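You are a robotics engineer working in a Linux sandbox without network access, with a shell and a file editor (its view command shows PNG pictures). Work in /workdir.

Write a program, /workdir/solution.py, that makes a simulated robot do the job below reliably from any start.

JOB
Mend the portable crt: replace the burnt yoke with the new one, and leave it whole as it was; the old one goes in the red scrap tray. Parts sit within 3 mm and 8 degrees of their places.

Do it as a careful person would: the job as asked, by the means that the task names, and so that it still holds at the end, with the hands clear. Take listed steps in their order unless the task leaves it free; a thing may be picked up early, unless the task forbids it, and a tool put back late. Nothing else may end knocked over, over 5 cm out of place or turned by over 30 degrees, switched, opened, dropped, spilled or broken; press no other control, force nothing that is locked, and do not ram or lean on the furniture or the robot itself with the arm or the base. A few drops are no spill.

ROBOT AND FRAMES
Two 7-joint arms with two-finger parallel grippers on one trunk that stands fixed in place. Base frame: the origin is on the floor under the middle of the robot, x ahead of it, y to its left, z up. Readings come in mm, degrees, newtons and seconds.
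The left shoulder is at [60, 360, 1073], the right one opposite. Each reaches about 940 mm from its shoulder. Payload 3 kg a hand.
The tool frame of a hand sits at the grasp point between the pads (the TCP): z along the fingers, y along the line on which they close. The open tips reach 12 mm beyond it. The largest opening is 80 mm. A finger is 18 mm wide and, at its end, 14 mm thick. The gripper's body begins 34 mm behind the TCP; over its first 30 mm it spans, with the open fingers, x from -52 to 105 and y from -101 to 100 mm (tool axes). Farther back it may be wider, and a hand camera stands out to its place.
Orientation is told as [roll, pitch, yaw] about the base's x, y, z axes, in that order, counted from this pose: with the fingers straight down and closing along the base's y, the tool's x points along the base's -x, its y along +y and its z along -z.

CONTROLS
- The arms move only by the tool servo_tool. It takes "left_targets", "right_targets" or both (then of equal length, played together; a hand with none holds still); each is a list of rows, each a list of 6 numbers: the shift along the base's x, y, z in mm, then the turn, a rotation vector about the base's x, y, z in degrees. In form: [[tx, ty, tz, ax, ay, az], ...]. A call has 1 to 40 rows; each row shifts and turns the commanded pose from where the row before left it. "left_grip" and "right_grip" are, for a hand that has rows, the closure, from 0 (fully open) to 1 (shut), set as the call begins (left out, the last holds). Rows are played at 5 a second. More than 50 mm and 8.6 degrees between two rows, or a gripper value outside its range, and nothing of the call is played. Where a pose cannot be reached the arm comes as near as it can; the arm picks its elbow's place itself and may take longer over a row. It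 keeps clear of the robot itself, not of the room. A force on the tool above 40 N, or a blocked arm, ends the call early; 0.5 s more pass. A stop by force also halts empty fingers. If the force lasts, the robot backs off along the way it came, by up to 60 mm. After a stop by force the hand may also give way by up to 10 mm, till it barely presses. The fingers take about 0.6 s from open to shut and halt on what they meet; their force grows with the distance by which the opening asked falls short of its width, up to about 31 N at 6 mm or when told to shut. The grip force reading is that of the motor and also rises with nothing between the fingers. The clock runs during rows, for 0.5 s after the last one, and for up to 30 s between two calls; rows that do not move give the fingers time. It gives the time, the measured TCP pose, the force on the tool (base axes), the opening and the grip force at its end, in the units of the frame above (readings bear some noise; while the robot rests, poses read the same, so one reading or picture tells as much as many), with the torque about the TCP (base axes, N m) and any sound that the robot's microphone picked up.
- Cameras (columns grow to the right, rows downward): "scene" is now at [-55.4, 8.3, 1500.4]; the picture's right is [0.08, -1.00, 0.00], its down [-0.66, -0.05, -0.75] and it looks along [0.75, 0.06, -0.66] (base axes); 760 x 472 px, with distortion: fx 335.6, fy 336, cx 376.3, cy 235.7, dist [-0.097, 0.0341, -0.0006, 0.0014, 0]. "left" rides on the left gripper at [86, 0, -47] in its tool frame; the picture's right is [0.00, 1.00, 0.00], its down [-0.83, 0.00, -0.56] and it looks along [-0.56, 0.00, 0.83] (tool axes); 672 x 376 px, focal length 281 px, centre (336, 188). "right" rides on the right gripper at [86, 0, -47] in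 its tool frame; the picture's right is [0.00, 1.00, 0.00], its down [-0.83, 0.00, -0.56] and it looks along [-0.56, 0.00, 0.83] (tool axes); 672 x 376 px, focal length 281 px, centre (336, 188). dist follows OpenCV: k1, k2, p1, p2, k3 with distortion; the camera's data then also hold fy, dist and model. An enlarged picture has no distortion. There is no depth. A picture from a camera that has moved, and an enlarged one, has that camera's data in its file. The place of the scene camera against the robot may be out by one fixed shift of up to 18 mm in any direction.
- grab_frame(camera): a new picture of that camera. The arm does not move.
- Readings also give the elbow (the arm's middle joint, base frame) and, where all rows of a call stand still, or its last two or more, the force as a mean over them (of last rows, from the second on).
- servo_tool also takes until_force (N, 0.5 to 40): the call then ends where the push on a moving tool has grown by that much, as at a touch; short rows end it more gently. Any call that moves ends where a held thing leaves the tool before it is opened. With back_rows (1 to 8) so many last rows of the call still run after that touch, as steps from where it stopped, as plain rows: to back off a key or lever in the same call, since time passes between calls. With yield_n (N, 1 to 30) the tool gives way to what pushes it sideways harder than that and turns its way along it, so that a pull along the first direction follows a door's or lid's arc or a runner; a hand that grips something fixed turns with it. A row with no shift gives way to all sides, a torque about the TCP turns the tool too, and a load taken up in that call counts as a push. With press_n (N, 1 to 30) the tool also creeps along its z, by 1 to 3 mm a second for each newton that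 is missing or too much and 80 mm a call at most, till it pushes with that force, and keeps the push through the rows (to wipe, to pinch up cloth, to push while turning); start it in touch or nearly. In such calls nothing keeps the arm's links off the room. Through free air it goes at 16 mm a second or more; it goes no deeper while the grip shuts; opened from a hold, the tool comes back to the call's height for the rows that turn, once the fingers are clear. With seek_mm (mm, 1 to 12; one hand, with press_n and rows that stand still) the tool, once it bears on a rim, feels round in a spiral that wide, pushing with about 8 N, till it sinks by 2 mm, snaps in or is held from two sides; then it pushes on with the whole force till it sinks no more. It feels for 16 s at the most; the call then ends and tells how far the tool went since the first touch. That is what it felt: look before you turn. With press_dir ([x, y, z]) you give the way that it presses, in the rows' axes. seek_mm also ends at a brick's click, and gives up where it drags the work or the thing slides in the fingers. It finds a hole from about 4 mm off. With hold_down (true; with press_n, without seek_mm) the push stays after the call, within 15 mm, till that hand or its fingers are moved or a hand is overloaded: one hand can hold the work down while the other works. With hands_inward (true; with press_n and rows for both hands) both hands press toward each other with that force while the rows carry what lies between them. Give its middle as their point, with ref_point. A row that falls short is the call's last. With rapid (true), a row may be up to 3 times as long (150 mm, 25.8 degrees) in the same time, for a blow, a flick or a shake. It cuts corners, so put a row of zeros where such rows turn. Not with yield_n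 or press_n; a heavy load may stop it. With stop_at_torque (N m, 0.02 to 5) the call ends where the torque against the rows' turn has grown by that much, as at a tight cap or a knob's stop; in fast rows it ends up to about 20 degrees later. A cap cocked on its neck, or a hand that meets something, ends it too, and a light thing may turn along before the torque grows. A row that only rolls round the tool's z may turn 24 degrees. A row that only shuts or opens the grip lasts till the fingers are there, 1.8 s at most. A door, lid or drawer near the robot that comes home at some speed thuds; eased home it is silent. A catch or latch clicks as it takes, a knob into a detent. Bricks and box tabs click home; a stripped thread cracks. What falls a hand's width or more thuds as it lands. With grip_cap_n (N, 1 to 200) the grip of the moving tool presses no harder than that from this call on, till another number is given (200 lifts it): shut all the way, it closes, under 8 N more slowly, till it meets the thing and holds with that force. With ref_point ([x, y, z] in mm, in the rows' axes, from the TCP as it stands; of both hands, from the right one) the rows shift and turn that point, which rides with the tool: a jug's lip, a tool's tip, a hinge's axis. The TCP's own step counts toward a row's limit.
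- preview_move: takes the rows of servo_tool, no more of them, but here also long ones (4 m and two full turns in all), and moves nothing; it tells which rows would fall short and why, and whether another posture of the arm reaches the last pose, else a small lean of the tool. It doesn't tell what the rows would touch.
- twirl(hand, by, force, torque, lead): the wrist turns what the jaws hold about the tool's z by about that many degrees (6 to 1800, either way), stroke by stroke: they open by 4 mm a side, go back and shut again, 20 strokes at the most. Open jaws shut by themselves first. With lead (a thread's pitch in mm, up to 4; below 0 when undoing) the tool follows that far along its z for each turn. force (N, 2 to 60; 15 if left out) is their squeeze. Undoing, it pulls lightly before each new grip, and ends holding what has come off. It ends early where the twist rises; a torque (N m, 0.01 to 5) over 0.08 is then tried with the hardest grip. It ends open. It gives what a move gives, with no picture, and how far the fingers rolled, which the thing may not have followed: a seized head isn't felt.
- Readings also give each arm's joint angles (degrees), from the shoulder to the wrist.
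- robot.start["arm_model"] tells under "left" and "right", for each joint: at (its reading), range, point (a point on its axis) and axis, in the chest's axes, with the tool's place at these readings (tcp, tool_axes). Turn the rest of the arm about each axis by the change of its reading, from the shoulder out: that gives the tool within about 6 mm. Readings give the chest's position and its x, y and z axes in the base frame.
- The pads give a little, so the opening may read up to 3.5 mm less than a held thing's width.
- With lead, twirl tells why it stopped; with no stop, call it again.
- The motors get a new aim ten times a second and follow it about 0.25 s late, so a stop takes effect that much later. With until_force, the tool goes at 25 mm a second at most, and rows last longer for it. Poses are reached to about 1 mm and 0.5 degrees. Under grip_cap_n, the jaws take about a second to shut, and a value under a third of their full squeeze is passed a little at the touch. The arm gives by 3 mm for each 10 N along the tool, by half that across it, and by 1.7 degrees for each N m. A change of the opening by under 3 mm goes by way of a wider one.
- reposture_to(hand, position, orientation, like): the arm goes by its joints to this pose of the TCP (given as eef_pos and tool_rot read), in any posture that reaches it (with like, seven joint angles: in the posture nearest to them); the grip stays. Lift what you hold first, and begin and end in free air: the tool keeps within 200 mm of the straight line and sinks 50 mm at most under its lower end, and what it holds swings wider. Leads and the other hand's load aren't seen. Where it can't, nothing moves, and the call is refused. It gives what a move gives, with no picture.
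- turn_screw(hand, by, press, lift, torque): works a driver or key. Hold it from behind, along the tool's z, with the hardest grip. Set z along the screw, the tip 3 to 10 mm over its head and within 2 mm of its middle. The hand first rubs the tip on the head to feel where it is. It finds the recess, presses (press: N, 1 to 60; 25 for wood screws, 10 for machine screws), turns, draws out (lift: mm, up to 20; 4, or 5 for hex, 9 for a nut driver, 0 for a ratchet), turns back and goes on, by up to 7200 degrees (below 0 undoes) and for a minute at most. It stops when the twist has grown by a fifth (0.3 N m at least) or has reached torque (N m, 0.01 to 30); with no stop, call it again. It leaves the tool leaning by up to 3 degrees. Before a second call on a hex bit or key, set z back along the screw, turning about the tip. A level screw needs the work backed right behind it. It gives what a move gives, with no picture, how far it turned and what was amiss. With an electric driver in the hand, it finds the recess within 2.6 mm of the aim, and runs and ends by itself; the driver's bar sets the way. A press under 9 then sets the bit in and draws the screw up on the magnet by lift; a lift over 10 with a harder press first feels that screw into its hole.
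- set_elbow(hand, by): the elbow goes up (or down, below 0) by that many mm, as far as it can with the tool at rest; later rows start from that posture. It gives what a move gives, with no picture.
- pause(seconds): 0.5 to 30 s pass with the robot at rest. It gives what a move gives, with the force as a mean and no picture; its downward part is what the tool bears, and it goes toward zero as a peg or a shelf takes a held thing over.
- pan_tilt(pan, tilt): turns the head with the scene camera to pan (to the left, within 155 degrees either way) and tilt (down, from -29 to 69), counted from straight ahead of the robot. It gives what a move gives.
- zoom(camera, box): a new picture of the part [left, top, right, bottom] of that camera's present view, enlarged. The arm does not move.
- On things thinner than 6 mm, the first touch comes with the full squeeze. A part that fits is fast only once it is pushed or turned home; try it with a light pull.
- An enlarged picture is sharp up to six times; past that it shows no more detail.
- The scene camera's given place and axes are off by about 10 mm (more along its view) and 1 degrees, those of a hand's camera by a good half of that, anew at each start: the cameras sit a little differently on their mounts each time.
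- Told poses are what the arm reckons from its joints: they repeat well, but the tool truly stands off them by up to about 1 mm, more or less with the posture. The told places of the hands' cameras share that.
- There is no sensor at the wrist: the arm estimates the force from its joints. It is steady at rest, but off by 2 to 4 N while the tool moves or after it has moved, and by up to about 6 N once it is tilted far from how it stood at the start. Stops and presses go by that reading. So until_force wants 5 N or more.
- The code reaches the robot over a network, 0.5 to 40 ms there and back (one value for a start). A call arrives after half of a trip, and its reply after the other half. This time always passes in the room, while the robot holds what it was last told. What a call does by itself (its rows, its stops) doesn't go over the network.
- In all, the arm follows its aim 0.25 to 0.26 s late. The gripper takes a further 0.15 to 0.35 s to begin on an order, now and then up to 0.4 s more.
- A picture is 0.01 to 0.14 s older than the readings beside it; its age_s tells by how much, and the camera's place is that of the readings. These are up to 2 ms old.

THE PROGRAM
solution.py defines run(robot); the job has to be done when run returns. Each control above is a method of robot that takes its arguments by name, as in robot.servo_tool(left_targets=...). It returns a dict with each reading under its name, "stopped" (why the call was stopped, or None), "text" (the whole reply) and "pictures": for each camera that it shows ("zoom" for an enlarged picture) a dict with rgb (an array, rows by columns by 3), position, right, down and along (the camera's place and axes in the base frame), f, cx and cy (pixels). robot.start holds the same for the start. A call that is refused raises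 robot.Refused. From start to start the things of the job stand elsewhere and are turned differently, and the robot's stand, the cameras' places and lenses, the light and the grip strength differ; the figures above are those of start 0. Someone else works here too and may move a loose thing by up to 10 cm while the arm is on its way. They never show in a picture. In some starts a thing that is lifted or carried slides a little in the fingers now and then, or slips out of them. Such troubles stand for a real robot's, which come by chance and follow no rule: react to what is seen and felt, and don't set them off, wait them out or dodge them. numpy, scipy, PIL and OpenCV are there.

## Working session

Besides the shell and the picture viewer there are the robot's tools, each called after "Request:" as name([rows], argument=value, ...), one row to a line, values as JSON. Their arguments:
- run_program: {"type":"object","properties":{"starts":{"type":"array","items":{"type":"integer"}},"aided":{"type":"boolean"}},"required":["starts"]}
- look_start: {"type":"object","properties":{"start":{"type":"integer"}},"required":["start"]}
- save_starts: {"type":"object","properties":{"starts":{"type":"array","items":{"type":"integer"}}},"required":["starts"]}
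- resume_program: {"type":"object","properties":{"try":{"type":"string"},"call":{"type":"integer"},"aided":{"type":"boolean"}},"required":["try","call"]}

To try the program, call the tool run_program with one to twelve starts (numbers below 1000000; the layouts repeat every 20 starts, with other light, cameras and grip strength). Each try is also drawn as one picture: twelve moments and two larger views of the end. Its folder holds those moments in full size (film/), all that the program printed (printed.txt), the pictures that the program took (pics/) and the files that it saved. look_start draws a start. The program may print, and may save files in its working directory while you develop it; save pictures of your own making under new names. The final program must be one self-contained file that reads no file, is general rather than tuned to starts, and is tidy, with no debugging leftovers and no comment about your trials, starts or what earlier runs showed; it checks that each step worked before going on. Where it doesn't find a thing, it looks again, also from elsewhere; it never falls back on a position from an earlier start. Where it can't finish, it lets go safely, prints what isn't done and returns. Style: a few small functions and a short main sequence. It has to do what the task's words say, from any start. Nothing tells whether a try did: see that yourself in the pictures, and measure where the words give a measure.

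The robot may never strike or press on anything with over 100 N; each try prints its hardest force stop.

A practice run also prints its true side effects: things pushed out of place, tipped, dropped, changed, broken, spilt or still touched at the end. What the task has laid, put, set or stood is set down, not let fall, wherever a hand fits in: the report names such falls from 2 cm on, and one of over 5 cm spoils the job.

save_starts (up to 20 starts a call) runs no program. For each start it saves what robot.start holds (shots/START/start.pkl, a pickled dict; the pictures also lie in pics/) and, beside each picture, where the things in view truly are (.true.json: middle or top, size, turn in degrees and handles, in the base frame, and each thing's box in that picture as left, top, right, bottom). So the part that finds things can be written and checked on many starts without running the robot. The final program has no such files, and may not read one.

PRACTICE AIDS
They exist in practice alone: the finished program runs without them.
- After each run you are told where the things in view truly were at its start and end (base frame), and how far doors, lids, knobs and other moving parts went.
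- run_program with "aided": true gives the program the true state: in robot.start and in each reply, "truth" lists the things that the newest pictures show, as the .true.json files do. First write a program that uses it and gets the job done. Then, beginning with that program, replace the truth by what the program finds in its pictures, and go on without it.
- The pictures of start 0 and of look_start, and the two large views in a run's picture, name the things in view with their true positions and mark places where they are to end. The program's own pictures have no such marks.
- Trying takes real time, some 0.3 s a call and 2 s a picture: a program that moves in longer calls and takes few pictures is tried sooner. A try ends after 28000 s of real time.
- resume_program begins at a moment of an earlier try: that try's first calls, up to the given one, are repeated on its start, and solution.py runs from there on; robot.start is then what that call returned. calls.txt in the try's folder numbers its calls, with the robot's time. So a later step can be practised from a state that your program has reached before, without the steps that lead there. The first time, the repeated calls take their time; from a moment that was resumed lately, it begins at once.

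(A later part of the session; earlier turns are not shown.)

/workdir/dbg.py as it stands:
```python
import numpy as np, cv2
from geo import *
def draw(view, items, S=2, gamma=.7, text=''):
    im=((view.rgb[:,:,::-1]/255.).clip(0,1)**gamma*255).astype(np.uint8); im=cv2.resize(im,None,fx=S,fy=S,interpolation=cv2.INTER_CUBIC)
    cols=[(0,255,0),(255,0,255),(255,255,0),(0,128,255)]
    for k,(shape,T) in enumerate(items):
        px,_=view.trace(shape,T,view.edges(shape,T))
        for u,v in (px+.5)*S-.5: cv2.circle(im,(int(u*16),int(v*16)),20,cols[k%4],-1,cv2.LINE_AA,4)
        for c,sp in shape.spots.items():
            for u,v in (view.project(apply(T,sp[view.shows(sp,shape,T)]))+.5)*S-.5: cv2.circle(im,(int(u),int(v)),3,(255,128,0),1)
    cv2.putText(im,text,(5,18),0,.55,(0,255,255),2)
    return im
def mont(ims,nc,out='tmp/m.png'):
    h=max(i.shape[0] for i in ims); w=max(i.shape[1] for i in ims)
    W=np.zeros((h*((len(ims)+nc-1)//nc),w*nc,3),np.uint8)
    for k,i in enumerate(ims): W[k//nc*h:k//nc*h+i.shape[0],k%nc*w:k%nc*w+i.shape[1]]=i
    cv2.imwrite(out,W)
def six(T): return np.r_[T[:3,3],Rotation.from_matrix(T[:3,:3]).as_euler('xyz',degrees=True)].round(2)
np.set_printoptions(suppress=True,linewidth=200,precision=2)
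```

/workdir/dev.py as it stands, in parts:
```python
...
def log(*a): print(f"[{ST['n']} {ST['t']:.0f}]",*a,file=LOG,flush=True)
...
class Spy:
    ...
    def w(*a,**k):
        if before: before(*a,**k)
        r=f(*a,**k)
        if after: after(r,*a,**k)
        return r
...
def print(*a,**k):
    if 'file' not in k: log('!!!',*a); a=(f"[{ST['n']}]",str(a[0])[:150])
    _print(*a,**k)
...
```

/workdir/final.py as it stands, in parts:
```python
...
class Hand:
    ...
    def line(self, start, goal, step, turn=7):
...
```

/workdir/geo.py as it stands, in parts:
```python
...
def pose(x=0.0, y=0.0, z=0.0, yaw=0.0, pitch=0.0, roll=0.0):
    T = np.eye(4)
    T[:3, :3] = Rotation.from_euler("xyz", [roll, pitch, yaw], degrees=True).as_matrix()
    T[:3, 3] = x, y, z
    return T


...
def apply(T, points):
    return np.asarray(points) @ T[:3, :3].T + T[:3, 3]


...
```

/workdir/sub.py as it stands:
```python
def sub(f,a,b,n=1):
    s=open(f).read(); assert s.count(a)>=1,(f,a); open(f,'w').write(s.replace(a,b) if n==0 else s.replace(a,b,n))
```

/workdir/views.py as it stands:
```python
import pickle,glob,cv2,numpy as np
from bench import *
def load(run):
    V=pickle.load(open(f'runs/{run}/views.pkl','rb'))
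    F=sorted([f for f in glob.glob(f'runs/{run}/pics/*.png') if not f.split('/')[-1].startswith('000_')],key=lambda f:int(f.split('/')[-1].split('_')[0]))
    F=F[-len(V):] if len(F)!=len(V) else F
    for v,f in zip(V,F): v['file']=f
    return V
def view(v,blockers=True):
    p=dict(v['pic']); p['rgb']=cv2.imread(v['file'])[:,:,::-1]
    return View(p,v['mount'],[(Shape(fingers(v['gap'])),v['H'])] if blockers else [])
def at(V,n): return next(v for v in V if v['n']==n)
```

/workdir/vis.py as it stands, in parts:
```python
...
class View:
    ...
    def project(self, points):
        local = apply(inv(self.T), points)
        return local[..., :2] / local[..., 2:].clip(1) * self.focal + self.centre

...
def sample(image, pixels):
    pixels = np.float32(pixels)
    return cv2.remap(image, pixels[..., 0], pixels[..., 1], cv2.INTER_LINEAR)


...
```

```bash
cd /workdir; cat > key.sh <<'E'
#!/bin/bash
grep -v -E '^\[[0-9]+ [0-9]+\]    |False score' runs/$1/log.txt | sed -E 's/ +/ /g; s/\[ /[/g; s/truetilt 0//; s/array//g' | grep -v survey | cut -c1-${2:-170}
E
cat > seg.sh <<'E'
#!/bin/bash
awk -F'[][ ]' -v a=$2 -v b=$3 '$2>=a && $2<=b' runs/$1/log.txt | sed -E 's/ +/ /g; s/\[ /[/g; s/truetilt 0//; s/array//g' | cut -c1-${4:-330}
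E
chmod +x key.sh seg.sh; ./key.sh 014_start13 | tail -n +18
```

```text
[84 184] see white ring True score 0.94 [1.0] [593. 380.9 740.4 0. 0. -122.7] ERR [-0.2 0.5 0.4] yaw 0.3 
[84 184] === bring purple ring
[92 204] see purple ring True score 0.83 [1.0] [589.6 -99.4 932.3 0. 0. 178.8] ERR [-0.4 0.6 0.3] yaw -1.2 
[110 236] see purple ring True score 0.84 [1.0] [497.5 429. 740.3 0. 0. -132. ] ERR [-0.1 -0. 0.3] yaw -1.0 
[110 236] === bring yellow ring
[118 256] see yellow ring True score 0.81 [1.0] [589.6 -99.2 922.4 0. 0. 179.7] ERR [-0.4 0.8 0.4] yaw -0.3 
[136 290] see yellow ring True score 0.93 [1.0] [666.2 477.1 740.4 -0. 0. -113.8] ERR [-0.4 0.4 0.4] yaw 0.2 
[136 290] === bring clamp
[144 314] see clamp True score 0.94 [] [589.9 -99.2 912.4 0. -0. 179.9] ERR [-0.1 0.3 0.4] yaw -0.1 
[162 347] see clamp True score 0.95 [] [450.3 164.1 740.3 0. -0. -171.3] ERR [-0.9 0.7 0.3] yaw -0.3 
[162 347] === wedge wedge at -60 degrees
[166 360] tube 0.59 [590.8 -99.6 740.4 0. 0. 179.8]
[167 360] wedge 0.8 [1.2 -0.2 -2.8 -0. -0. 0.1] ERR [0. 1.9 -2.4] yaw -0.1 truetilt 18
[181 398] tube 0.59 [590.9 -99.5 740.4 0. 0. 179.9]
[182 398] wedge ok 0.77 [8.4 -1.3 -2.8 -0. -0. -0.7] ERR [0.5 0.9 -0.4] yaw 0.1 truetilt 18
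[182 398] === wedge wedge at 180 degrees
[184 400] tube 0.6 [590.8 -99.5 740.4 0. 0. 179.8]
[185 400] wedge 0.9 [0.9 0.2 0. 0. -0. 0.1] ERR [1.7 0.6 0.4] yaw -0.1 truetilt 18
[199 428] tube 0.59 [590.9 -99.5 740.4 0. 0. 179.9]
[200 428] wedge ok 0.77 [8.4 1.7 -2. 0. -0. -0.2] ERR [1.2 0.1 0.4] yaw -0.3 truetilt 18
[200 428] === wedge wedge at 60 degrees
[202 430] tube 0.58 [590.7 -99.6 740.4 0. 0. 179.9]
[203 430] wedge 0.82 [0.6 0.1 -0. 0. 0. 0. ] ERR [-0.1 -0.4 0.4] yaw -0.1 truetilt 18
[218 462] tube 0.59 [590.8 -99.5 740.4 0. 0. 179.8]
[219 462] wedge 0.82 [9.5 2.8 -2.8 0. 0. 0.9] ERR [0.7 -0.3 0.6] yaw -0.3 truetilt 18
[232 492] tube 0.58 [591. -99.2 740.4 0. 0. 179.8]
[233 492] wedge ok 0.81 [8.9 1.5 -2.8 0. 0. 0.4] ERR [0.1 0.2 0.6] yaw 0.2 truetilt 18
[233 492] === bring burnt yoke
[241 512] see burnt yoke True score 0.68 [1.0, 1.0] [590.5 -99.7 857.8 -0.1 0.1 179.9] ERR [0.5 0.3 0.8] yaw -0.1 
[258 547] see burnt yoke True score 0.61 [1.0, 1.0] [574.7 -408.7 744.3 -0.1 0. 135.2] ERR [0.7 0.3 0.3] yaw 0.2 
[261 555] === bring new yoke
[271 574] see new yoke True score 0.71 [1.0, 1.0] [642.4 190.6 746.3 -0.1 -0.2 -146.2] ERR [-0.6 0.6 0.3] yaw -0.2 
[282 593] grip 0.72 change [0.1 -0.3 0.7 0. 0.2 -0.4] ERR [-0.1 0.5 1.1] yaw -0.3 
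[283 593] tube 0.32 [590.9 -98.9 740.4 0. 0. 179.8]
[293 615] see new yoke True score 0.75 [1.0, 1.0] [590. -99. 858.3 0.1 -0.4 -179.7] ERR [-1. 1. 1.3] yaw 0.3 
[294 615] tube 0.46 [589.6 -99.1 740.4 0. 0. 180. ]
[294 615] === wedge wedge at -60 degrees
[299 634] tube 0.62 [591.1 -99.2 740.4 0. 0. -179.9]
[300 634] wedge 0.75 [8.4 -1.3 -2.8 -0. -0. -1. ] ERR [0.5 0.9 -0.4] yaw 0.1 truetilt 18
[313 672] tube 0.61 [591.4 -99.2 740.4 0. 0. 180. ]
[314 672] wedge ok 0.78 [0.1 -1.7 0. -0. 0. -0.7] ERR [0.3 1.1 0.4] yaw 0.3 truetilt 18
[314 672] === wedge wedge at 180 degrees
[316 674] tube 0.61 [591.4 -99.2 740.4 0. 0. -180. ]
[317 674] wedge 0.77 [8. 1.5 -1.9 0. 0. -0.5] ERR [1.4 0.4 0.5] yaw -0.5 truetilt 18
[330 700] tube 0.61 [591.4 -99.4 740.4 0. 0. 180. ]
[331 700] wedge ok 0.89 [0.6 1.3 0. 0. -0. 0.1] ERR [2. 1. 0.4] yaw 0.1 truetilt 18
[331 700] === wedge wedge at 60 degrees
[333 702] tube 0.61 [591.2 -99.3 740.4 0. 0. 179.9]
[334 702] wedge 0.81 [9.1 1. -2.8 0.1 0. 0.2] ERR [-0. 0.1 0.6] yaw 0.1 truetilt 18
[347 732] tube 0.61 [591.1 -98.8 740.4 0. 0. -179.8]
[348 732] wedge ok 0.86 [-0.1 1.2 -0. 0. 0. 0.5] ERR [-0.1 0.4 -0.6] yaw -0.4 truetilt 18
[348 732] === bring clamp
[358 760] see clamp True score 0.96 [] [450.1 164.1 740.3 0. -0. -171.2] ERR [-1.1 0.7 0.3] yaw -0.2 
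[370 777] grip 0.98 change [0.7 -0.3 0.5 -1.7 1.2 0.1] ERR [0.4 1.2 0.6] yaw 0.1 
[371 777] tube 0.54 [590.3 -98.6 740.4 0. 0. -179.8]
[379 794] see clamp True score 0.89 [] [590. -99.7 910.3 2.8 -0.2 179.7] ERR [-0. -0.2 -1.7] yaw -0.3 
[380 794] tube 0.52 [590.3 -98.2 740.4 0. 0. -179.4]
[380 794] === bring yellow ring
[388 814] see yellow ring True score 0.93 [1.0] [666. 476.9 740.7 -0. 0. -113.9] ERR [-0.7 0.2 0.7] yaw 0.1 
[399 834] grip 0.97 change [0.6 0.3 0.6 -0.2 0.4 0. ] ERR [0.2 0.6 0.9] yaw -0.4 truetilt 1
[400 834] tube 0.47 [590.2 -98.8 740.4 0. 0. -179.4]
[408 849] see yellow ring True score 0.74 [1.0] [590.1 -98.6 922.5 -0. -0. -163.2] ERR [-0.9 0.4 0.5] yaw 16.8 
[409 849] tube 0.49 [589.9 -99.1 740.4 0. 0. -179.8]
[417 871] see yellow ring True score 0.76 [1.0] [590.3 -98.6 922.5 -0. -0. -180. ] ERR [-0.7 0.4 0.5] yaw 0.0 
[418 871] tube 0.43 [590.2 -99. 740.4 0. 0. -179.8]
[418 871] === bring purple ring
[426 893] see purple ring True score 0.83 [1.0] [497.7 429.1 740.2 0. 0. -132. ] ERR [0. 0.1 0.2] yaw -1.0 
[437 912] grip 0.98 change [0.7 -0.7 0.6 -0.4 -0.8 -0. ] ERR [-0.3 0.5 0.5] yaw -1.0 
[438 912] tube 0.51 [590. -99. 740.4 0. 0. -179.8]
[446 926] see purple ring True score 0.72 [1.0] [590.3 -99. 932.4 -0. -0. -164.7] ERR [-0.7 0.9 0.4] yaw 14.3 
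[447 926] tube 0.51 [589.6 -99. 740.4 0. 0. -179.9]
[455 948] see purple ring True score 0.76 [1.0] [589.9 -99.1 933.2 -0. -2.1 -177.2] ERR [-1.1 0.8 1.2] yaw 1.8 
[456 948] tube 0.43 [590. -99.1 740.4 0. 0. -179.8]
[456 948] === bring white ring
[464 970] see white ring True score 0.94 [1.0] [593. 381.2 740.5 0. 0. -122.7] ERR [-0.1 0.9 0.5] yaw 0.3 
[477 990] grip 0.98 change [0.2 -0.9 0.9 -1. 0.7 -0. ] ERR [-0.3 0.4 0.6] yaw 0.2 truetilt 1
[478 990] tube 0.46 [589.9 -99. 740.4 0. 0. -179.8]
[486 1004] see white ring True score 0.87 [1.0] [590.2 -98.9 942.4 0. -0. -179.4] ERR [0.2 0. 0.4] yaw -0.4 
[487 1004] tube 0.55 [589.9 -99. 740.4 0. 0. -179.8]
[487 1004] === bring socket board
[495 1026] see socket board True score 0.84 [1.0, 1.0] [473.3 309.4 740.2 0.1 1.2 -132.1] ERR [-0.7 0.4 0.7] yaw -0.1 
[506 1044] grip 0.85 change [-0.6 -0.3 -2.1 0.1 2.5 -0.1] ERR [0.6 0.3 -1.9] yaw 0.2 truetilt 1
[507 1044] tube 0.48 [590.4 -99.2 740.4 0. 0. -179.8]
[515 1058] see socket board True score 0.82 [1.0, 1.0] [589.5 -98.9 965.3 -1.7 -1.4 -179.7] ERR [-0.5 1.1 0.8] yaw 0.3 
[516 1058] tube 0.8 [589.6 -98.6 740.4 0. 0. -179.9]
[516 1058] !!! The yoke is replaced and the tube is whole again.
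```

```bash
cd /workdir && ./seg.sh 014_start0 296 327
```

```text
[296 624] slide/place r 2 [701.6 -34.4 868.6] [0 0 -60] e [0.2 -0.6 0.6] g 35.8 F [-0.6 2.4 -1.1] q [33 44 -8 84 7 52 83]
[297 625] slide/place r 2 [700.5 -33.3 868.6] [0 0 -60] e [-0.9 0.5 0.6] g 35.8 F [-0.9 0.7 -2.2] q [33 44 -8 84 7 53 83]
[298 626] grasp/set_gap r 4 [700.6 -33.4 868.2] [0 0 -60] e g 13.3 F [-1.2 1. -1.2] q [33 44 -8 84 7 53 84]
[299 629] shift_wedge/slide r 10 [705.4 -40.4 871.1] [0 0 -60] e [0.5 -0. -0.8] g 13.3 F [-2.6 1.5 -1.7] q [32 44 -8 84 7 53 82]
[300 630] shift_wedge/slide r 2 [704.8 -41.1 871.8] [0 0 -60] e [-0.1 -0.7 -0.1] g 13.3 F [-1.3 0.2 -2.3] q [32 44 -8 84 7 53 82]
[301 632] slide/set_gap r 4 [704.6 -41. 872.5] [0 0 -60] e g 36.3 F [-2.8 1.2 0.6] q [32 44 -8 84 7 53 82]
[302 634] shift_wedge/slide r 11 [697.8 -27.7 959.2] [0 0 -60] e [-0.1 0.1 0.2] g 36.3 F [-2.4 -1.2 0.5] q [34 37 -8 82 6 61 85]
[303 636] shift_wedge/set_gap r 4 [697.9 -27.7 959.2] [0 0 -60] e g 79.9 F [-1.3 -0.9 0.4] q [34 37 -8 82 6 61 85]
[304 645] shift_wedge/travel r 38 [696.7 -87.7 1021. ] [0 48 165] e [0.2 0.5 -0.8] g 79.9 F [-1.6 0.7 -0.8] q [20 18 6 111 -73 32 -81]
[305 645] tube 0.45 [740.1 -99.9 739.8 0. 0. -179.9]
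[306 645] wedge 0.7 [0.5 2.3 0. 0. 0. -0.3] ERR [-0.7 0.7 -0.2] yaw -0.2 truetilt 18
[307 647] slide/set_gap r 4 [696.7 -87.7 1021.3] [0 48 165] e g 35.8 F [-2. 0.4 -2. ] q [20 18 6 111 -73 32 -81]
[308 655] slide/travel r 37 [700.6 -35.9 962.3] [0 0 -60] e [0.2 -0.3 0.5] g 35.8 F [-1.6 0.7 -1.8] q [32 36 -8 82 5 62 84]
[309 659] shift_wedge/slide r 17 [700.4 -35.2 886.8] [0 0 -60] e [0. 0.4 -0. ] g 35.8 F [-1.1 1.1 -1.7] q [33 42 -7 85 6 54 84]
[310 661] shift_wedge/slide r 7 [704. -42.1 870.7] [0 0 -60] e [0.1 -0.4 -0.1] g 35.8 F [-2.1 -1.3 -1.6] q [32 43 -7 85 6 52 84]
[311 662] slide/place r 2 [704.1 -41.3 870.6] [0 0 -60] e [0.2 0.4 -0.2] g 35.8 F [-2.5 -1.7 -3.2] q [32 43 -7 85 6 52 83]
[312 664] grasp/set_gap r 4 [704.1 -41.3 870.5] [0 0 -60] e g 13.2 F [-1. -1.1 -3.1] q [32 43 -7 85 6 52 83]
[313 665] shift_wedge/slide r 4 [705.5 -40.9 870.7] [0 0 -60] e [-0.8 -0.3 -0.4] g 13.2 F [-3.1 0.3 -1.1] q [32 44 -7 84 6 52 83]
[314 666] shift_wedge/slide r 2 [706.4 -40.8 871.5] [0 0 -60] e [0.1 -0.2 0.4] g 13.2 F [-2.6 0.1 -1.9] q [32 44 -7 84 6 53 83]
[315 668] slide/set_gap r 4 [706.4 -40.8 871.5] [0 0 -60] e g 36.3 F [-3. -1.4 -1. ] q [32 44 -7 84 6 53 83]
[316 670] shift_wedge/slide r 11 [700.1 -34.9 961.6] [0 0 -60] e [-0.3 0.7 -0.2] g 36.3 F [-0.4 1.6 -0.6] q [33 36 -8 82 5 62 85]
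[317 672] shift_wedge/set_gap r 4 [700.1 -34.9 961.6] [0 0 -60] e g 79.7 F [-0.7 1.9 -1.1] q [33 36 -8 82 5 62 85]
[318 681] shift_wedge/travel r 38 [697.2 -88.7 1021.7] [0 48 165] e [0.5 -0.4 -0.1] g 79.7 F [-1.6 -0.7 -2. ] q [19 18 7 111 -74 32 -80]
[319 681] tube 0.45 [740.3 -100.1 739.8 0. 0. 179.8]
[320 681] wedge ok 0.71 [0.2 -0.5 0.9 0. 0. -0. ] ERR [-0.6 0.7 -0.3] yaw -0.2 truetilt 18
[320 681] === wedge wedge at 180 degrees
[321 682] shift_wedge/travel r 4 [696.7 -88.2 1021.8] [0 48 165] e [-0.1 0.1 -0. ] g 79.7 F [-3. 0.3 -1.1] q [19 18 7 111 -73 33 -81]
[322 682] tube 0.44 [740.5 -100.2 739.8 0. 0. 179.7]
[323 682] wedge 0.76 [7. 1.8 -0. -0. 0. 0.4] ERR [-0.5 0.3 1.8] yaw 0.1 truetilt 18
[324 685] slide/set_gap r 4 [696.7 -88.2 1021.9] [0 48 165] e g 36.5 F [-2.2 0.3 -0.1] q [19 18 7 111 -73 33 -81]
[325 687] slide/travel r 11 [819.7 -98.7 971.4] [-1 1 180] e [-2.8 0. 9.6] g 36.5 F [-2.8 0.3 0.4] q [11 65 24 33 -21 83 -156] right hand out of reach, approached as far as the arm can: row 9 (row 9: the arm is stretched; short by 3.0 mm and 1.0 degrees)
[325 687] !!! Trying again: the right hand was held up: out of reach.
[326 689] let_go/set_gap r 4 [819.8 -99.1 971. ] [0 1 180] e [-2.7 -0.4 9.2] g 56.6 F [-2.1 1.7 -2.5] q [11 65 23 32 -22 83 -156]
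[327 690] let_go/lift r 2 [818.9 -98.2 980.8] [0 1 180] e [-0.9 0.9 -0.2] g 56.6 F [-1.1 0.4 -1.5] q [13 68 23 26 -21 87 -157]
```

```bash
cd /workdir && ./seg.sh 014_start13 370 379 200; ./seg.sh 014_start13 399 417 200;  ./seg.sh 014_start13 437 446 200; python3 - <<'E'
from views import *
from dbg import *
V=load('014_start13')
print([(v['n'],v['tag'][-1]) for v in V if 160<v['n']<420])
mont([cv2.imread(at(V,n)['file']) for n in (166,347,348,408,400,446)],2)
E
```

```text
[370 777] grip 0.98 change [0.7 -0.3 0.5 -1.7 1.2 0.1] ERR [0.4 1.2 0.6] yaw 0.1 
[371 777] tube 0.54 [590.3 -98.6 740.4 0. 0. -179.8]
[372 780] push_home/place l 7 [590.6 -95.9 998.4] [2 50 91] e [0.1 -0.2 0.4] g 32.0 F [1. 1.4 0. ] q [16 24 21 107 61 37 77]
[373 785] mount/push_home l 23 [590.9 -95.7 932.8] [2 50 92] e [0.4 0. -0.2] g 32.0 F [-0.2 1.4 1.1] q [16 31 23 107 66 32 70]
[374 788] mount/push_home l 11 [590.5 -96.1 928.4] [2 50 91] e [0. -0.4 5.4] g 32.0 F [-2.2 1.2 12.4] q [16 32 23 107 66 32 68] heard: snap
[375 790] let_go/set_gap l 4 [590.4 -96.2 928.5] [2 50 91] e g 51.8 F [0. 0.4 2. ] q [16 31 23 107 66 32 69]
[376 791] let_go/lift l 2 [590.3 -96. 933. ] [3 49 92] e [-0.1 0.2 -5.5] g 51.8 F [1.3 0.2 -0.5] q [16 31 22 107 65 33 70]
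[377 792] locate/set_gap l 4 [590.3 -95.6 932.9] [3 49 92] e g 80.0 F [0.9 0.3 0.4] q [16 31 22 107 65 33 70]
[378 794] inspect/travel l 6 [590. -53.5 984.1] [0 48 90] e [-0.1 0.1 0.5] g 80.0 F [1.1 0.9 0.8] q [13 21 21 112 63 37 72]
[379 794] see clamp True score 0.89 [] [590. -99.7 910.3 2.8 -0.2 179.7] ERR [-0. -0.2 -1.7] yaw -0.3 
[399 834] grip 0.97 change [0.6 0.3 0.6 -0.2 0.4 0. ] ERR [0.2 0.6 0.9] yaw -0.4 truetilt 1
[400 834] tube 0.47 [590.2 -98.8 740.4 0. 0. -179.4]
[401 836] push_home/place l 8 [587.3 -98.3 997.6] [0 48 -179] e [0.2 0.5 -0.1] g 40.6 F [-0.6 0.1 0.5] q [26 23 20 109 -79 39 -76]
[402 841] mount/push_home l 20 [587.1 -98.9 943.2] [0 48 -179] e [-0. -0.1 0.5] g 40.6 F [0.3 -1. 1.4] q [28 28 18 108 -86 38 -68]
[403 843] mount/push_home l 7 [587.1 -99.2 938.8] [0 48 -180] e [-0. -0.4 1.6] g 40.6 F [-0.2 0.1 5.8] q [28 28 18 108 -86 38 -68]
[404 845] let_go/set_gap l 4 [587.1 -99.2 938.8] [0 48 -180] e g 60.8 F [0.7 -0.9 1.6] q [28 28 18 108 -86 38 -68]
[405 846] let_go/lift l 2 [586.9 -99.1 947. ] [0 48 -180] e [-0.2 0.1 -1.8] g 60.8 F [1.5 0. -1.5] q [28 28 18 108 -85 38 -69]
[406 848] locate/set_gap l 4 [586.8 -99.1 947.1] [0 48 -180] e g 79.7 F [1.2 -0.1 -1.5] q [28 28 18 108 -85 38 -69]
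[407 849] inspect/travel l 6 [545.5 -99. 993.6] [0 48 -180] e [0.3 0.2 0. ] g 79.7 F [1.8 -0.6 -1.1] q [28 19 21 114 -79 40 -72]
[408 849] see yellow ring True score 0.74 [1.0] [590.1 -98.6 922.5 -0. -0. -163.2] ERR [-0.9 0.4 0.5] yaw 16.8 
[409 849] tube 0.49 [589.9 -99.1 740.4 0. 0. -179.8]
[410 858] withdraw/travel l 31 [450. 399.8 1152.9] [0 0 0] e [0. -0.2 -0.1] g 79.7 F [-0.4 -1.7 0.8] q [-11 -30 4 136 2 74 -8]
[411 858] withdraw/relax l 0 [450. 399.9 1152.8] [0 0 0] e g 79.7 F [-0.8 -1.4 0.7] q [-11 -30 4 136 2 74 -8]
[412 863] overlook/travel l 20 [529.6 200.6 1160.4] [0 34 -114] e [-0.3 -0.3 0. ] g 79.7 F [-1.1 -0.7 0.3] q [11 -11 18 120 -31 76 -75]
[413 865] survey/set_gap l 4 [529.5 200.6 1160.4] [0 34 -114] e g 0.0 F [-1.1 -0.3 0.5] q [11 -11 18 120 -31 76 -75]
[414 865] survey {'leaflet': ([747.9, -99.1, 740.4]), 'tray': ([573.7, -410. , 740.4, 0. , 0. , 77.8])} 31
[415 868] locate/set_gap l 4 [529.5 200.6 1160.4] [0 34 -114] e g 79.7 F [-1.3 -0.5 0.9] q [11 -11 18 120 -31 76 -75]
[416 871] inspect/travel l 15 [547. -111.4 993.7] [0 48 -164] e [0.4 0.3 0. ] g 79.7 F [0.5 -0.4 0.8] q [28 25 28 106 -73 58 -66]
[417 871] see yellow ring True score 0.76 [1.0] [590.3 -98.6 922.5 -0. -0. -180. ] ERR [-0.7 0.4 0.5] yaw 0.0 
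[437 912] grip 0.98 change [0.7 -0.7 0.6 -0.4 -0.8 -0. ] ERR [-0.3 0.5 0.5] yaw -1.0 
[438 912] tube 0.51 [590. -99. 740.4 0. 0. -179.8]
[439 914] push_home/place l 8 [587.5 -98.7 996.9] [0 49 180] e [-0.2 0.4 -0. ] g 41.0 F [-0.1 0.4 -0.8] q [22 23 26 109 -83 40 -74]
[440 918] mount/push_home l 16 [587.4 -98.7 952. ] [1 49 -179] e [-0.3 0.4 0.1] g 41.0 F [1.2 -0.2 1.8] q [23 28 24 108 -88 39 -68]
[441 920] mount/push_home l 7 [587.8 -99.4 947.3] [0 49 -180] e [0.1 -0.3 0.9] g 41.0 F [1. 0.6 4.6] q [24 28 24 108 -89 40 -68]
[442 922] let_go/set_gap l 4 [587.8 -99.2 946.3] [0 49 -180] e g 60.8 F [0.9 -0.6 0.8] q [24 28 24 108 -89 40 -67]
[443 923] let_go/lift l 2 [587.8 -99.3 956.1] [0 49 -180] e [0. -0.1 -0.2] g 60.8 F [1.1 -0.6 -0.2] q [23 28 24 108 -88 40 -69]
[444 924] locate/set_gap l 4 [587.8 -99.4 956.1] [0 49 -180] e g 80.0 F [1.6 -0.4 -0.1] q [23 28 24 108 -88 40 -69]
[445 926] inspect/travel l 6 [545.3 -99.1 1003.7] [0 48 -180] e [0.3 -0. 0.1] g 80.0 F [1.5 -0.7 -0.6] q [23 18 27 115 -80 41 -72]
[446 926] see purple ring True score 0.72 [1.0] [590.3 -99. 932.4 -0. -0. -164.7] ERR [-0.7 0.9 0.4] yaw 14.3 
[(162, 'inspect'), (166, 'measure_tube'), (167, 'shift_wedge'), (181, 'measure_tube'), (182, 'shift_wedge'), (184, 'measure_tube'), (185, 'shift_wedge'), (199, 'measure_tube'), (200, 'shift_wedge'), (202, 'measure_tube'), (203, 'shift_wedge'), (218, 'measure_tube'), (219, 'shift_wedge'), (232, 'measure_tube'), (233, 'shift_wedge'), (238, 'survey'), (241, 'inspect'), (258, 'inspect'), (261, 'survey'), (268, 'survey'), (271, 'inspect'), (282, 'measure_grip'), (283, 'measure_tube'), (293, 'inspect'), (294, 'measure_tube'), (299, 'measure_tube'), (300, 'shift_wedge'), (313, 'measure_tube'), (314, 'shift_wedge'), (316, 'measure_tube'), (317, 'shift_wedge'), (330, 'measure_tube'),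 (331, 'shift_wedge'), (333, 'measure_tube'), (334, 'shift_wedge'), (347, 'measure_tube'), (348, 'shift_wedge'), (355, 'survey'), (358, 'inspect'), (370, 'measure_grip'), (371, 'measure_tube'), (379, 'inspect'), (380, 'measure_tube'), (385, 'survey'), (388, 'inspect'), (399, 'measure_grip'), (400, 'measure_tube'), (408, 'inspect'), (409, 'measure_tube'), (414, 'survey'), (417, 'inspect'), (418, 'measure_tube')]
```

View /workdir/tmp/m.png

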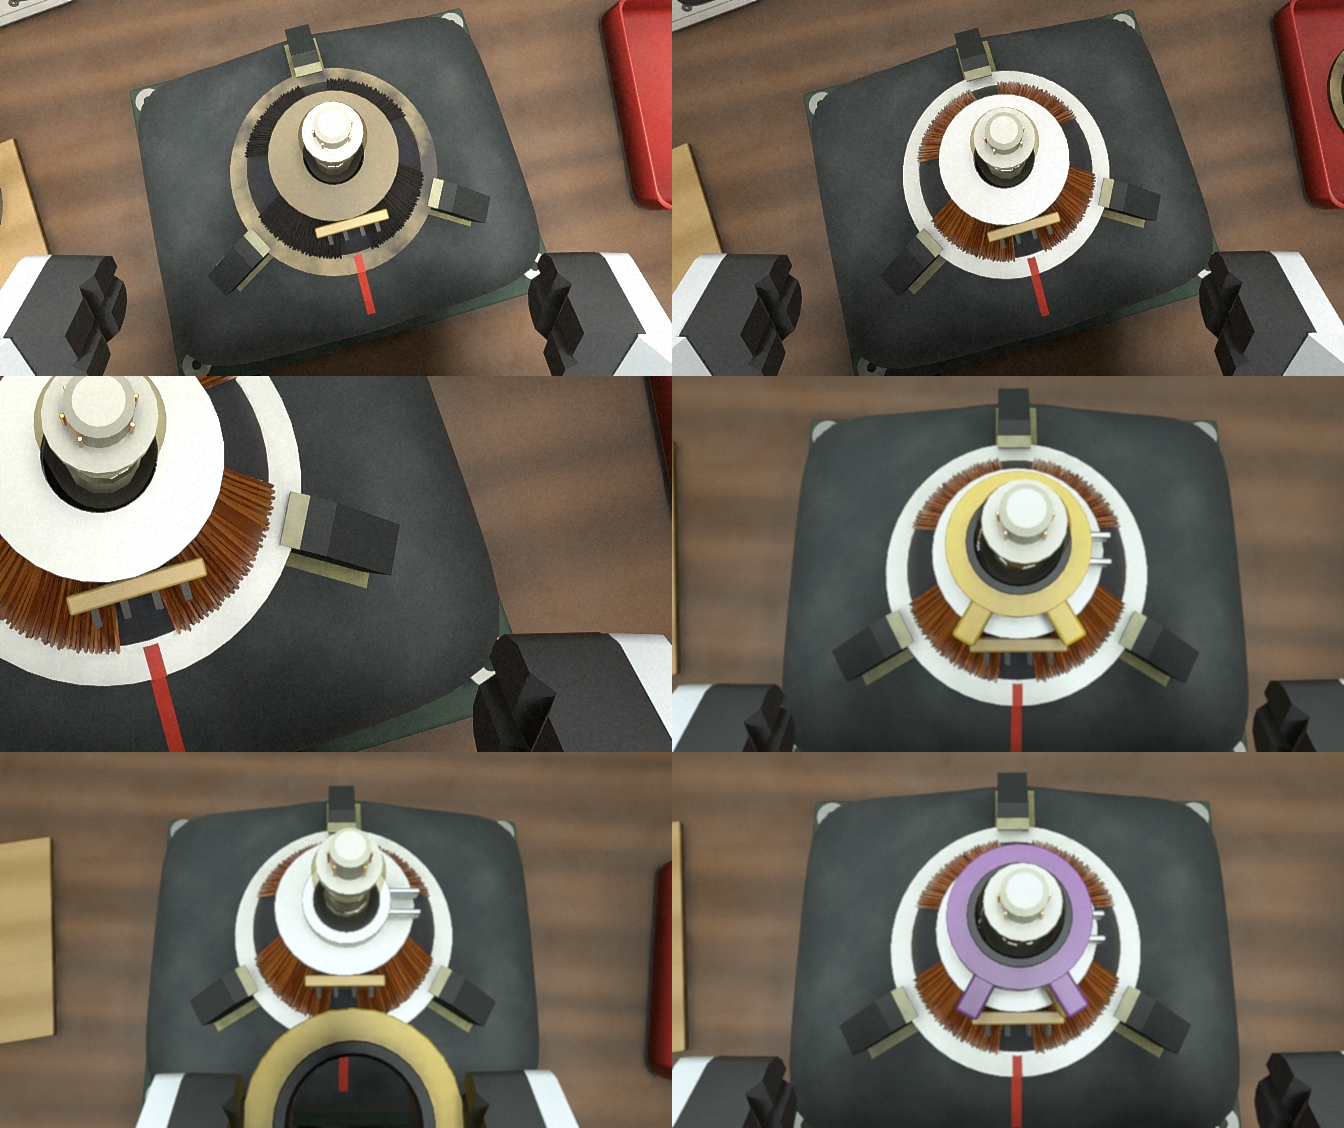

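```bash
cd /workdir && cat tune.py; python3 - <<'E'
from views import *
from dbg import *
V=load('014_start13')
ims=[]
for n in (166,371,14,10):
    v=at(V,n); w=view(v); T=pose(590,-100,740,180)
    g=np.stack(np.meshgrid(np.arange(-140,140,.4),np.arange(-140,140,.4),[25.]),-1)[:,:,0]
    im=sample(w.rgb,w.project(apply(T,g))); im=((im[:,:,::-1]/255).clip(0,1)**.55*255).astype(np.uint8).copy()
    for k in range(-120,121,20):
        p=int((k+140)/.4); cv2.line(im,(p,0),(p,12),(0,255,0)); cv2.line(im,(0,p),(12,p),(0,255,0)); cv2.putText(im,str(k),(p-12,25),0,.35,(0,255,0)); cv2.putText(im,str(k),(14,p+4),0,.35,(0,255,0))
    ims.append(im)
mont(ims,2)
print([t for t in at(V,10)['truth'] if 'tube' in t['name'] or 'mat' in t['name']])
E
```

```text
# parametric refinement of a Shape against many views
from vis import *
from dbg import *
from scipy.optimize import least_squares
from scipy.spatial import cKDTree
def tune(make,p0,obs,slack,rounds=3,prior=1.5,fixed=()):
    """obs: list of [view,T]; p0 dict"""
    names=[k for k in p0 if k not in fixed]; p=dict(p0)
    for rnd in range(rounds):
        S=make(**p); Ds=[]
        for k in names:   # displacement of samples per parameter
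            A=np.vstack(S.solids); B=np.vstack(make(**{**p,k:p[k]+1e-2}).solids); d=(B-A)/1e-2
            Ds.append(d)
        A=np.vstack(S.solids); own=np.concatenate([[i]*len(s) for i,s in enumerate(S.solids)]); W=np.zeros((len(S.points),len(A)))
        sid=np.concatenate([[i]*len(Shape([s]).points) for i,s in enumerate(S.solids)])
        for i,(P,t) in enumerate(zip(S.points,S.along)):
            s=(A-P)@t; on=(norm(A-P-np.outer(s,t),axis=1)<1e-5)&(own==sid[i])
            a=np.flatnonzero(on&(s<0)); b=np.flatnonzero(on&(s>0)); a=a[s[a].argmax()]; b=b[s[b].argmin()]
            W[i,a]=s[b]/(s[b]-s[a]); W[i,b]=1-W[i,a]
        Ds=[W@d for d in Ds]; n=len(names); H=np.eye(n)/prior**2; g=-np.array([p[k]-p0[k] for k in names])/prior**2; qs=[]
        for o in obs:
            v,T0=o[:2]; T=o[2] if len(o)>2 else T0
            q,T=refine(v,S,T,np.array(slack)*(1 if len(o)==2 else np.where(np.array(slack)<.5,.01,1))); o[2:]=[T]; qs.append(q)
            idx=v.edges(S,T); px,ac=v.trace(S,T,idx); w=max((.7 if rnd<rounds/2 else .35)/v.mm_per_pixel(T),1); off,sure=nearest_edges(v,px,ac,w)
            J=[v.project(apply(T,S.points[idx]+.01*d[idx])) for d in Ds]+[v.project(apply(moved(T,d[:3],d[3:]),S.points[idx])) for d in np.eye(6)*.01]
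            J=np.sum((J-px)*ac,axis=2).T/.01; a=sure/(1+(off/w)**2)**2/w**2
            h=(J.T*a)@J; b=(J.T*a)@off; h[n:,n:]+=np.diag(1/np.square(slack)); K=h[:n,n:]@inv(h[n:,n:])
            H+=h[:n,:n]-K@h[n:,:n]; g+=b[:n]-K@b[n:]
        d=np.linalg.solve(H,g)
        for k,x in zip(names,d): p[k]=round(float(p[k]+x),2)
    print(p,'\n q',np.round(qs,2)); return p
[{'name': 'portable tube', 'centre': [590.0, -100.0, 862.0], 'size': [243.0, 192.0, 229.0], 'yaw': -90.0, 'tilt': 0, 'foot_top_z': [748.0, 977.0]}, {'name': 'tube mat', 'centre': [590.0, -100.0, 744.0], 'size': [270.0, 220.0, 8.0], 'yaw': -90.0, 'tilt': 0, 'foot_top_z': [740.0, 748.0]}, {'name': 'tube leaflet', 'centre': [869.0, 178.0, 873.0], 'size': [420.0, 193.0, 265.0], 'yaw': -83.0, 'tilt': 0, 'foot_top_z': [740.0, 1005.0]}]
```

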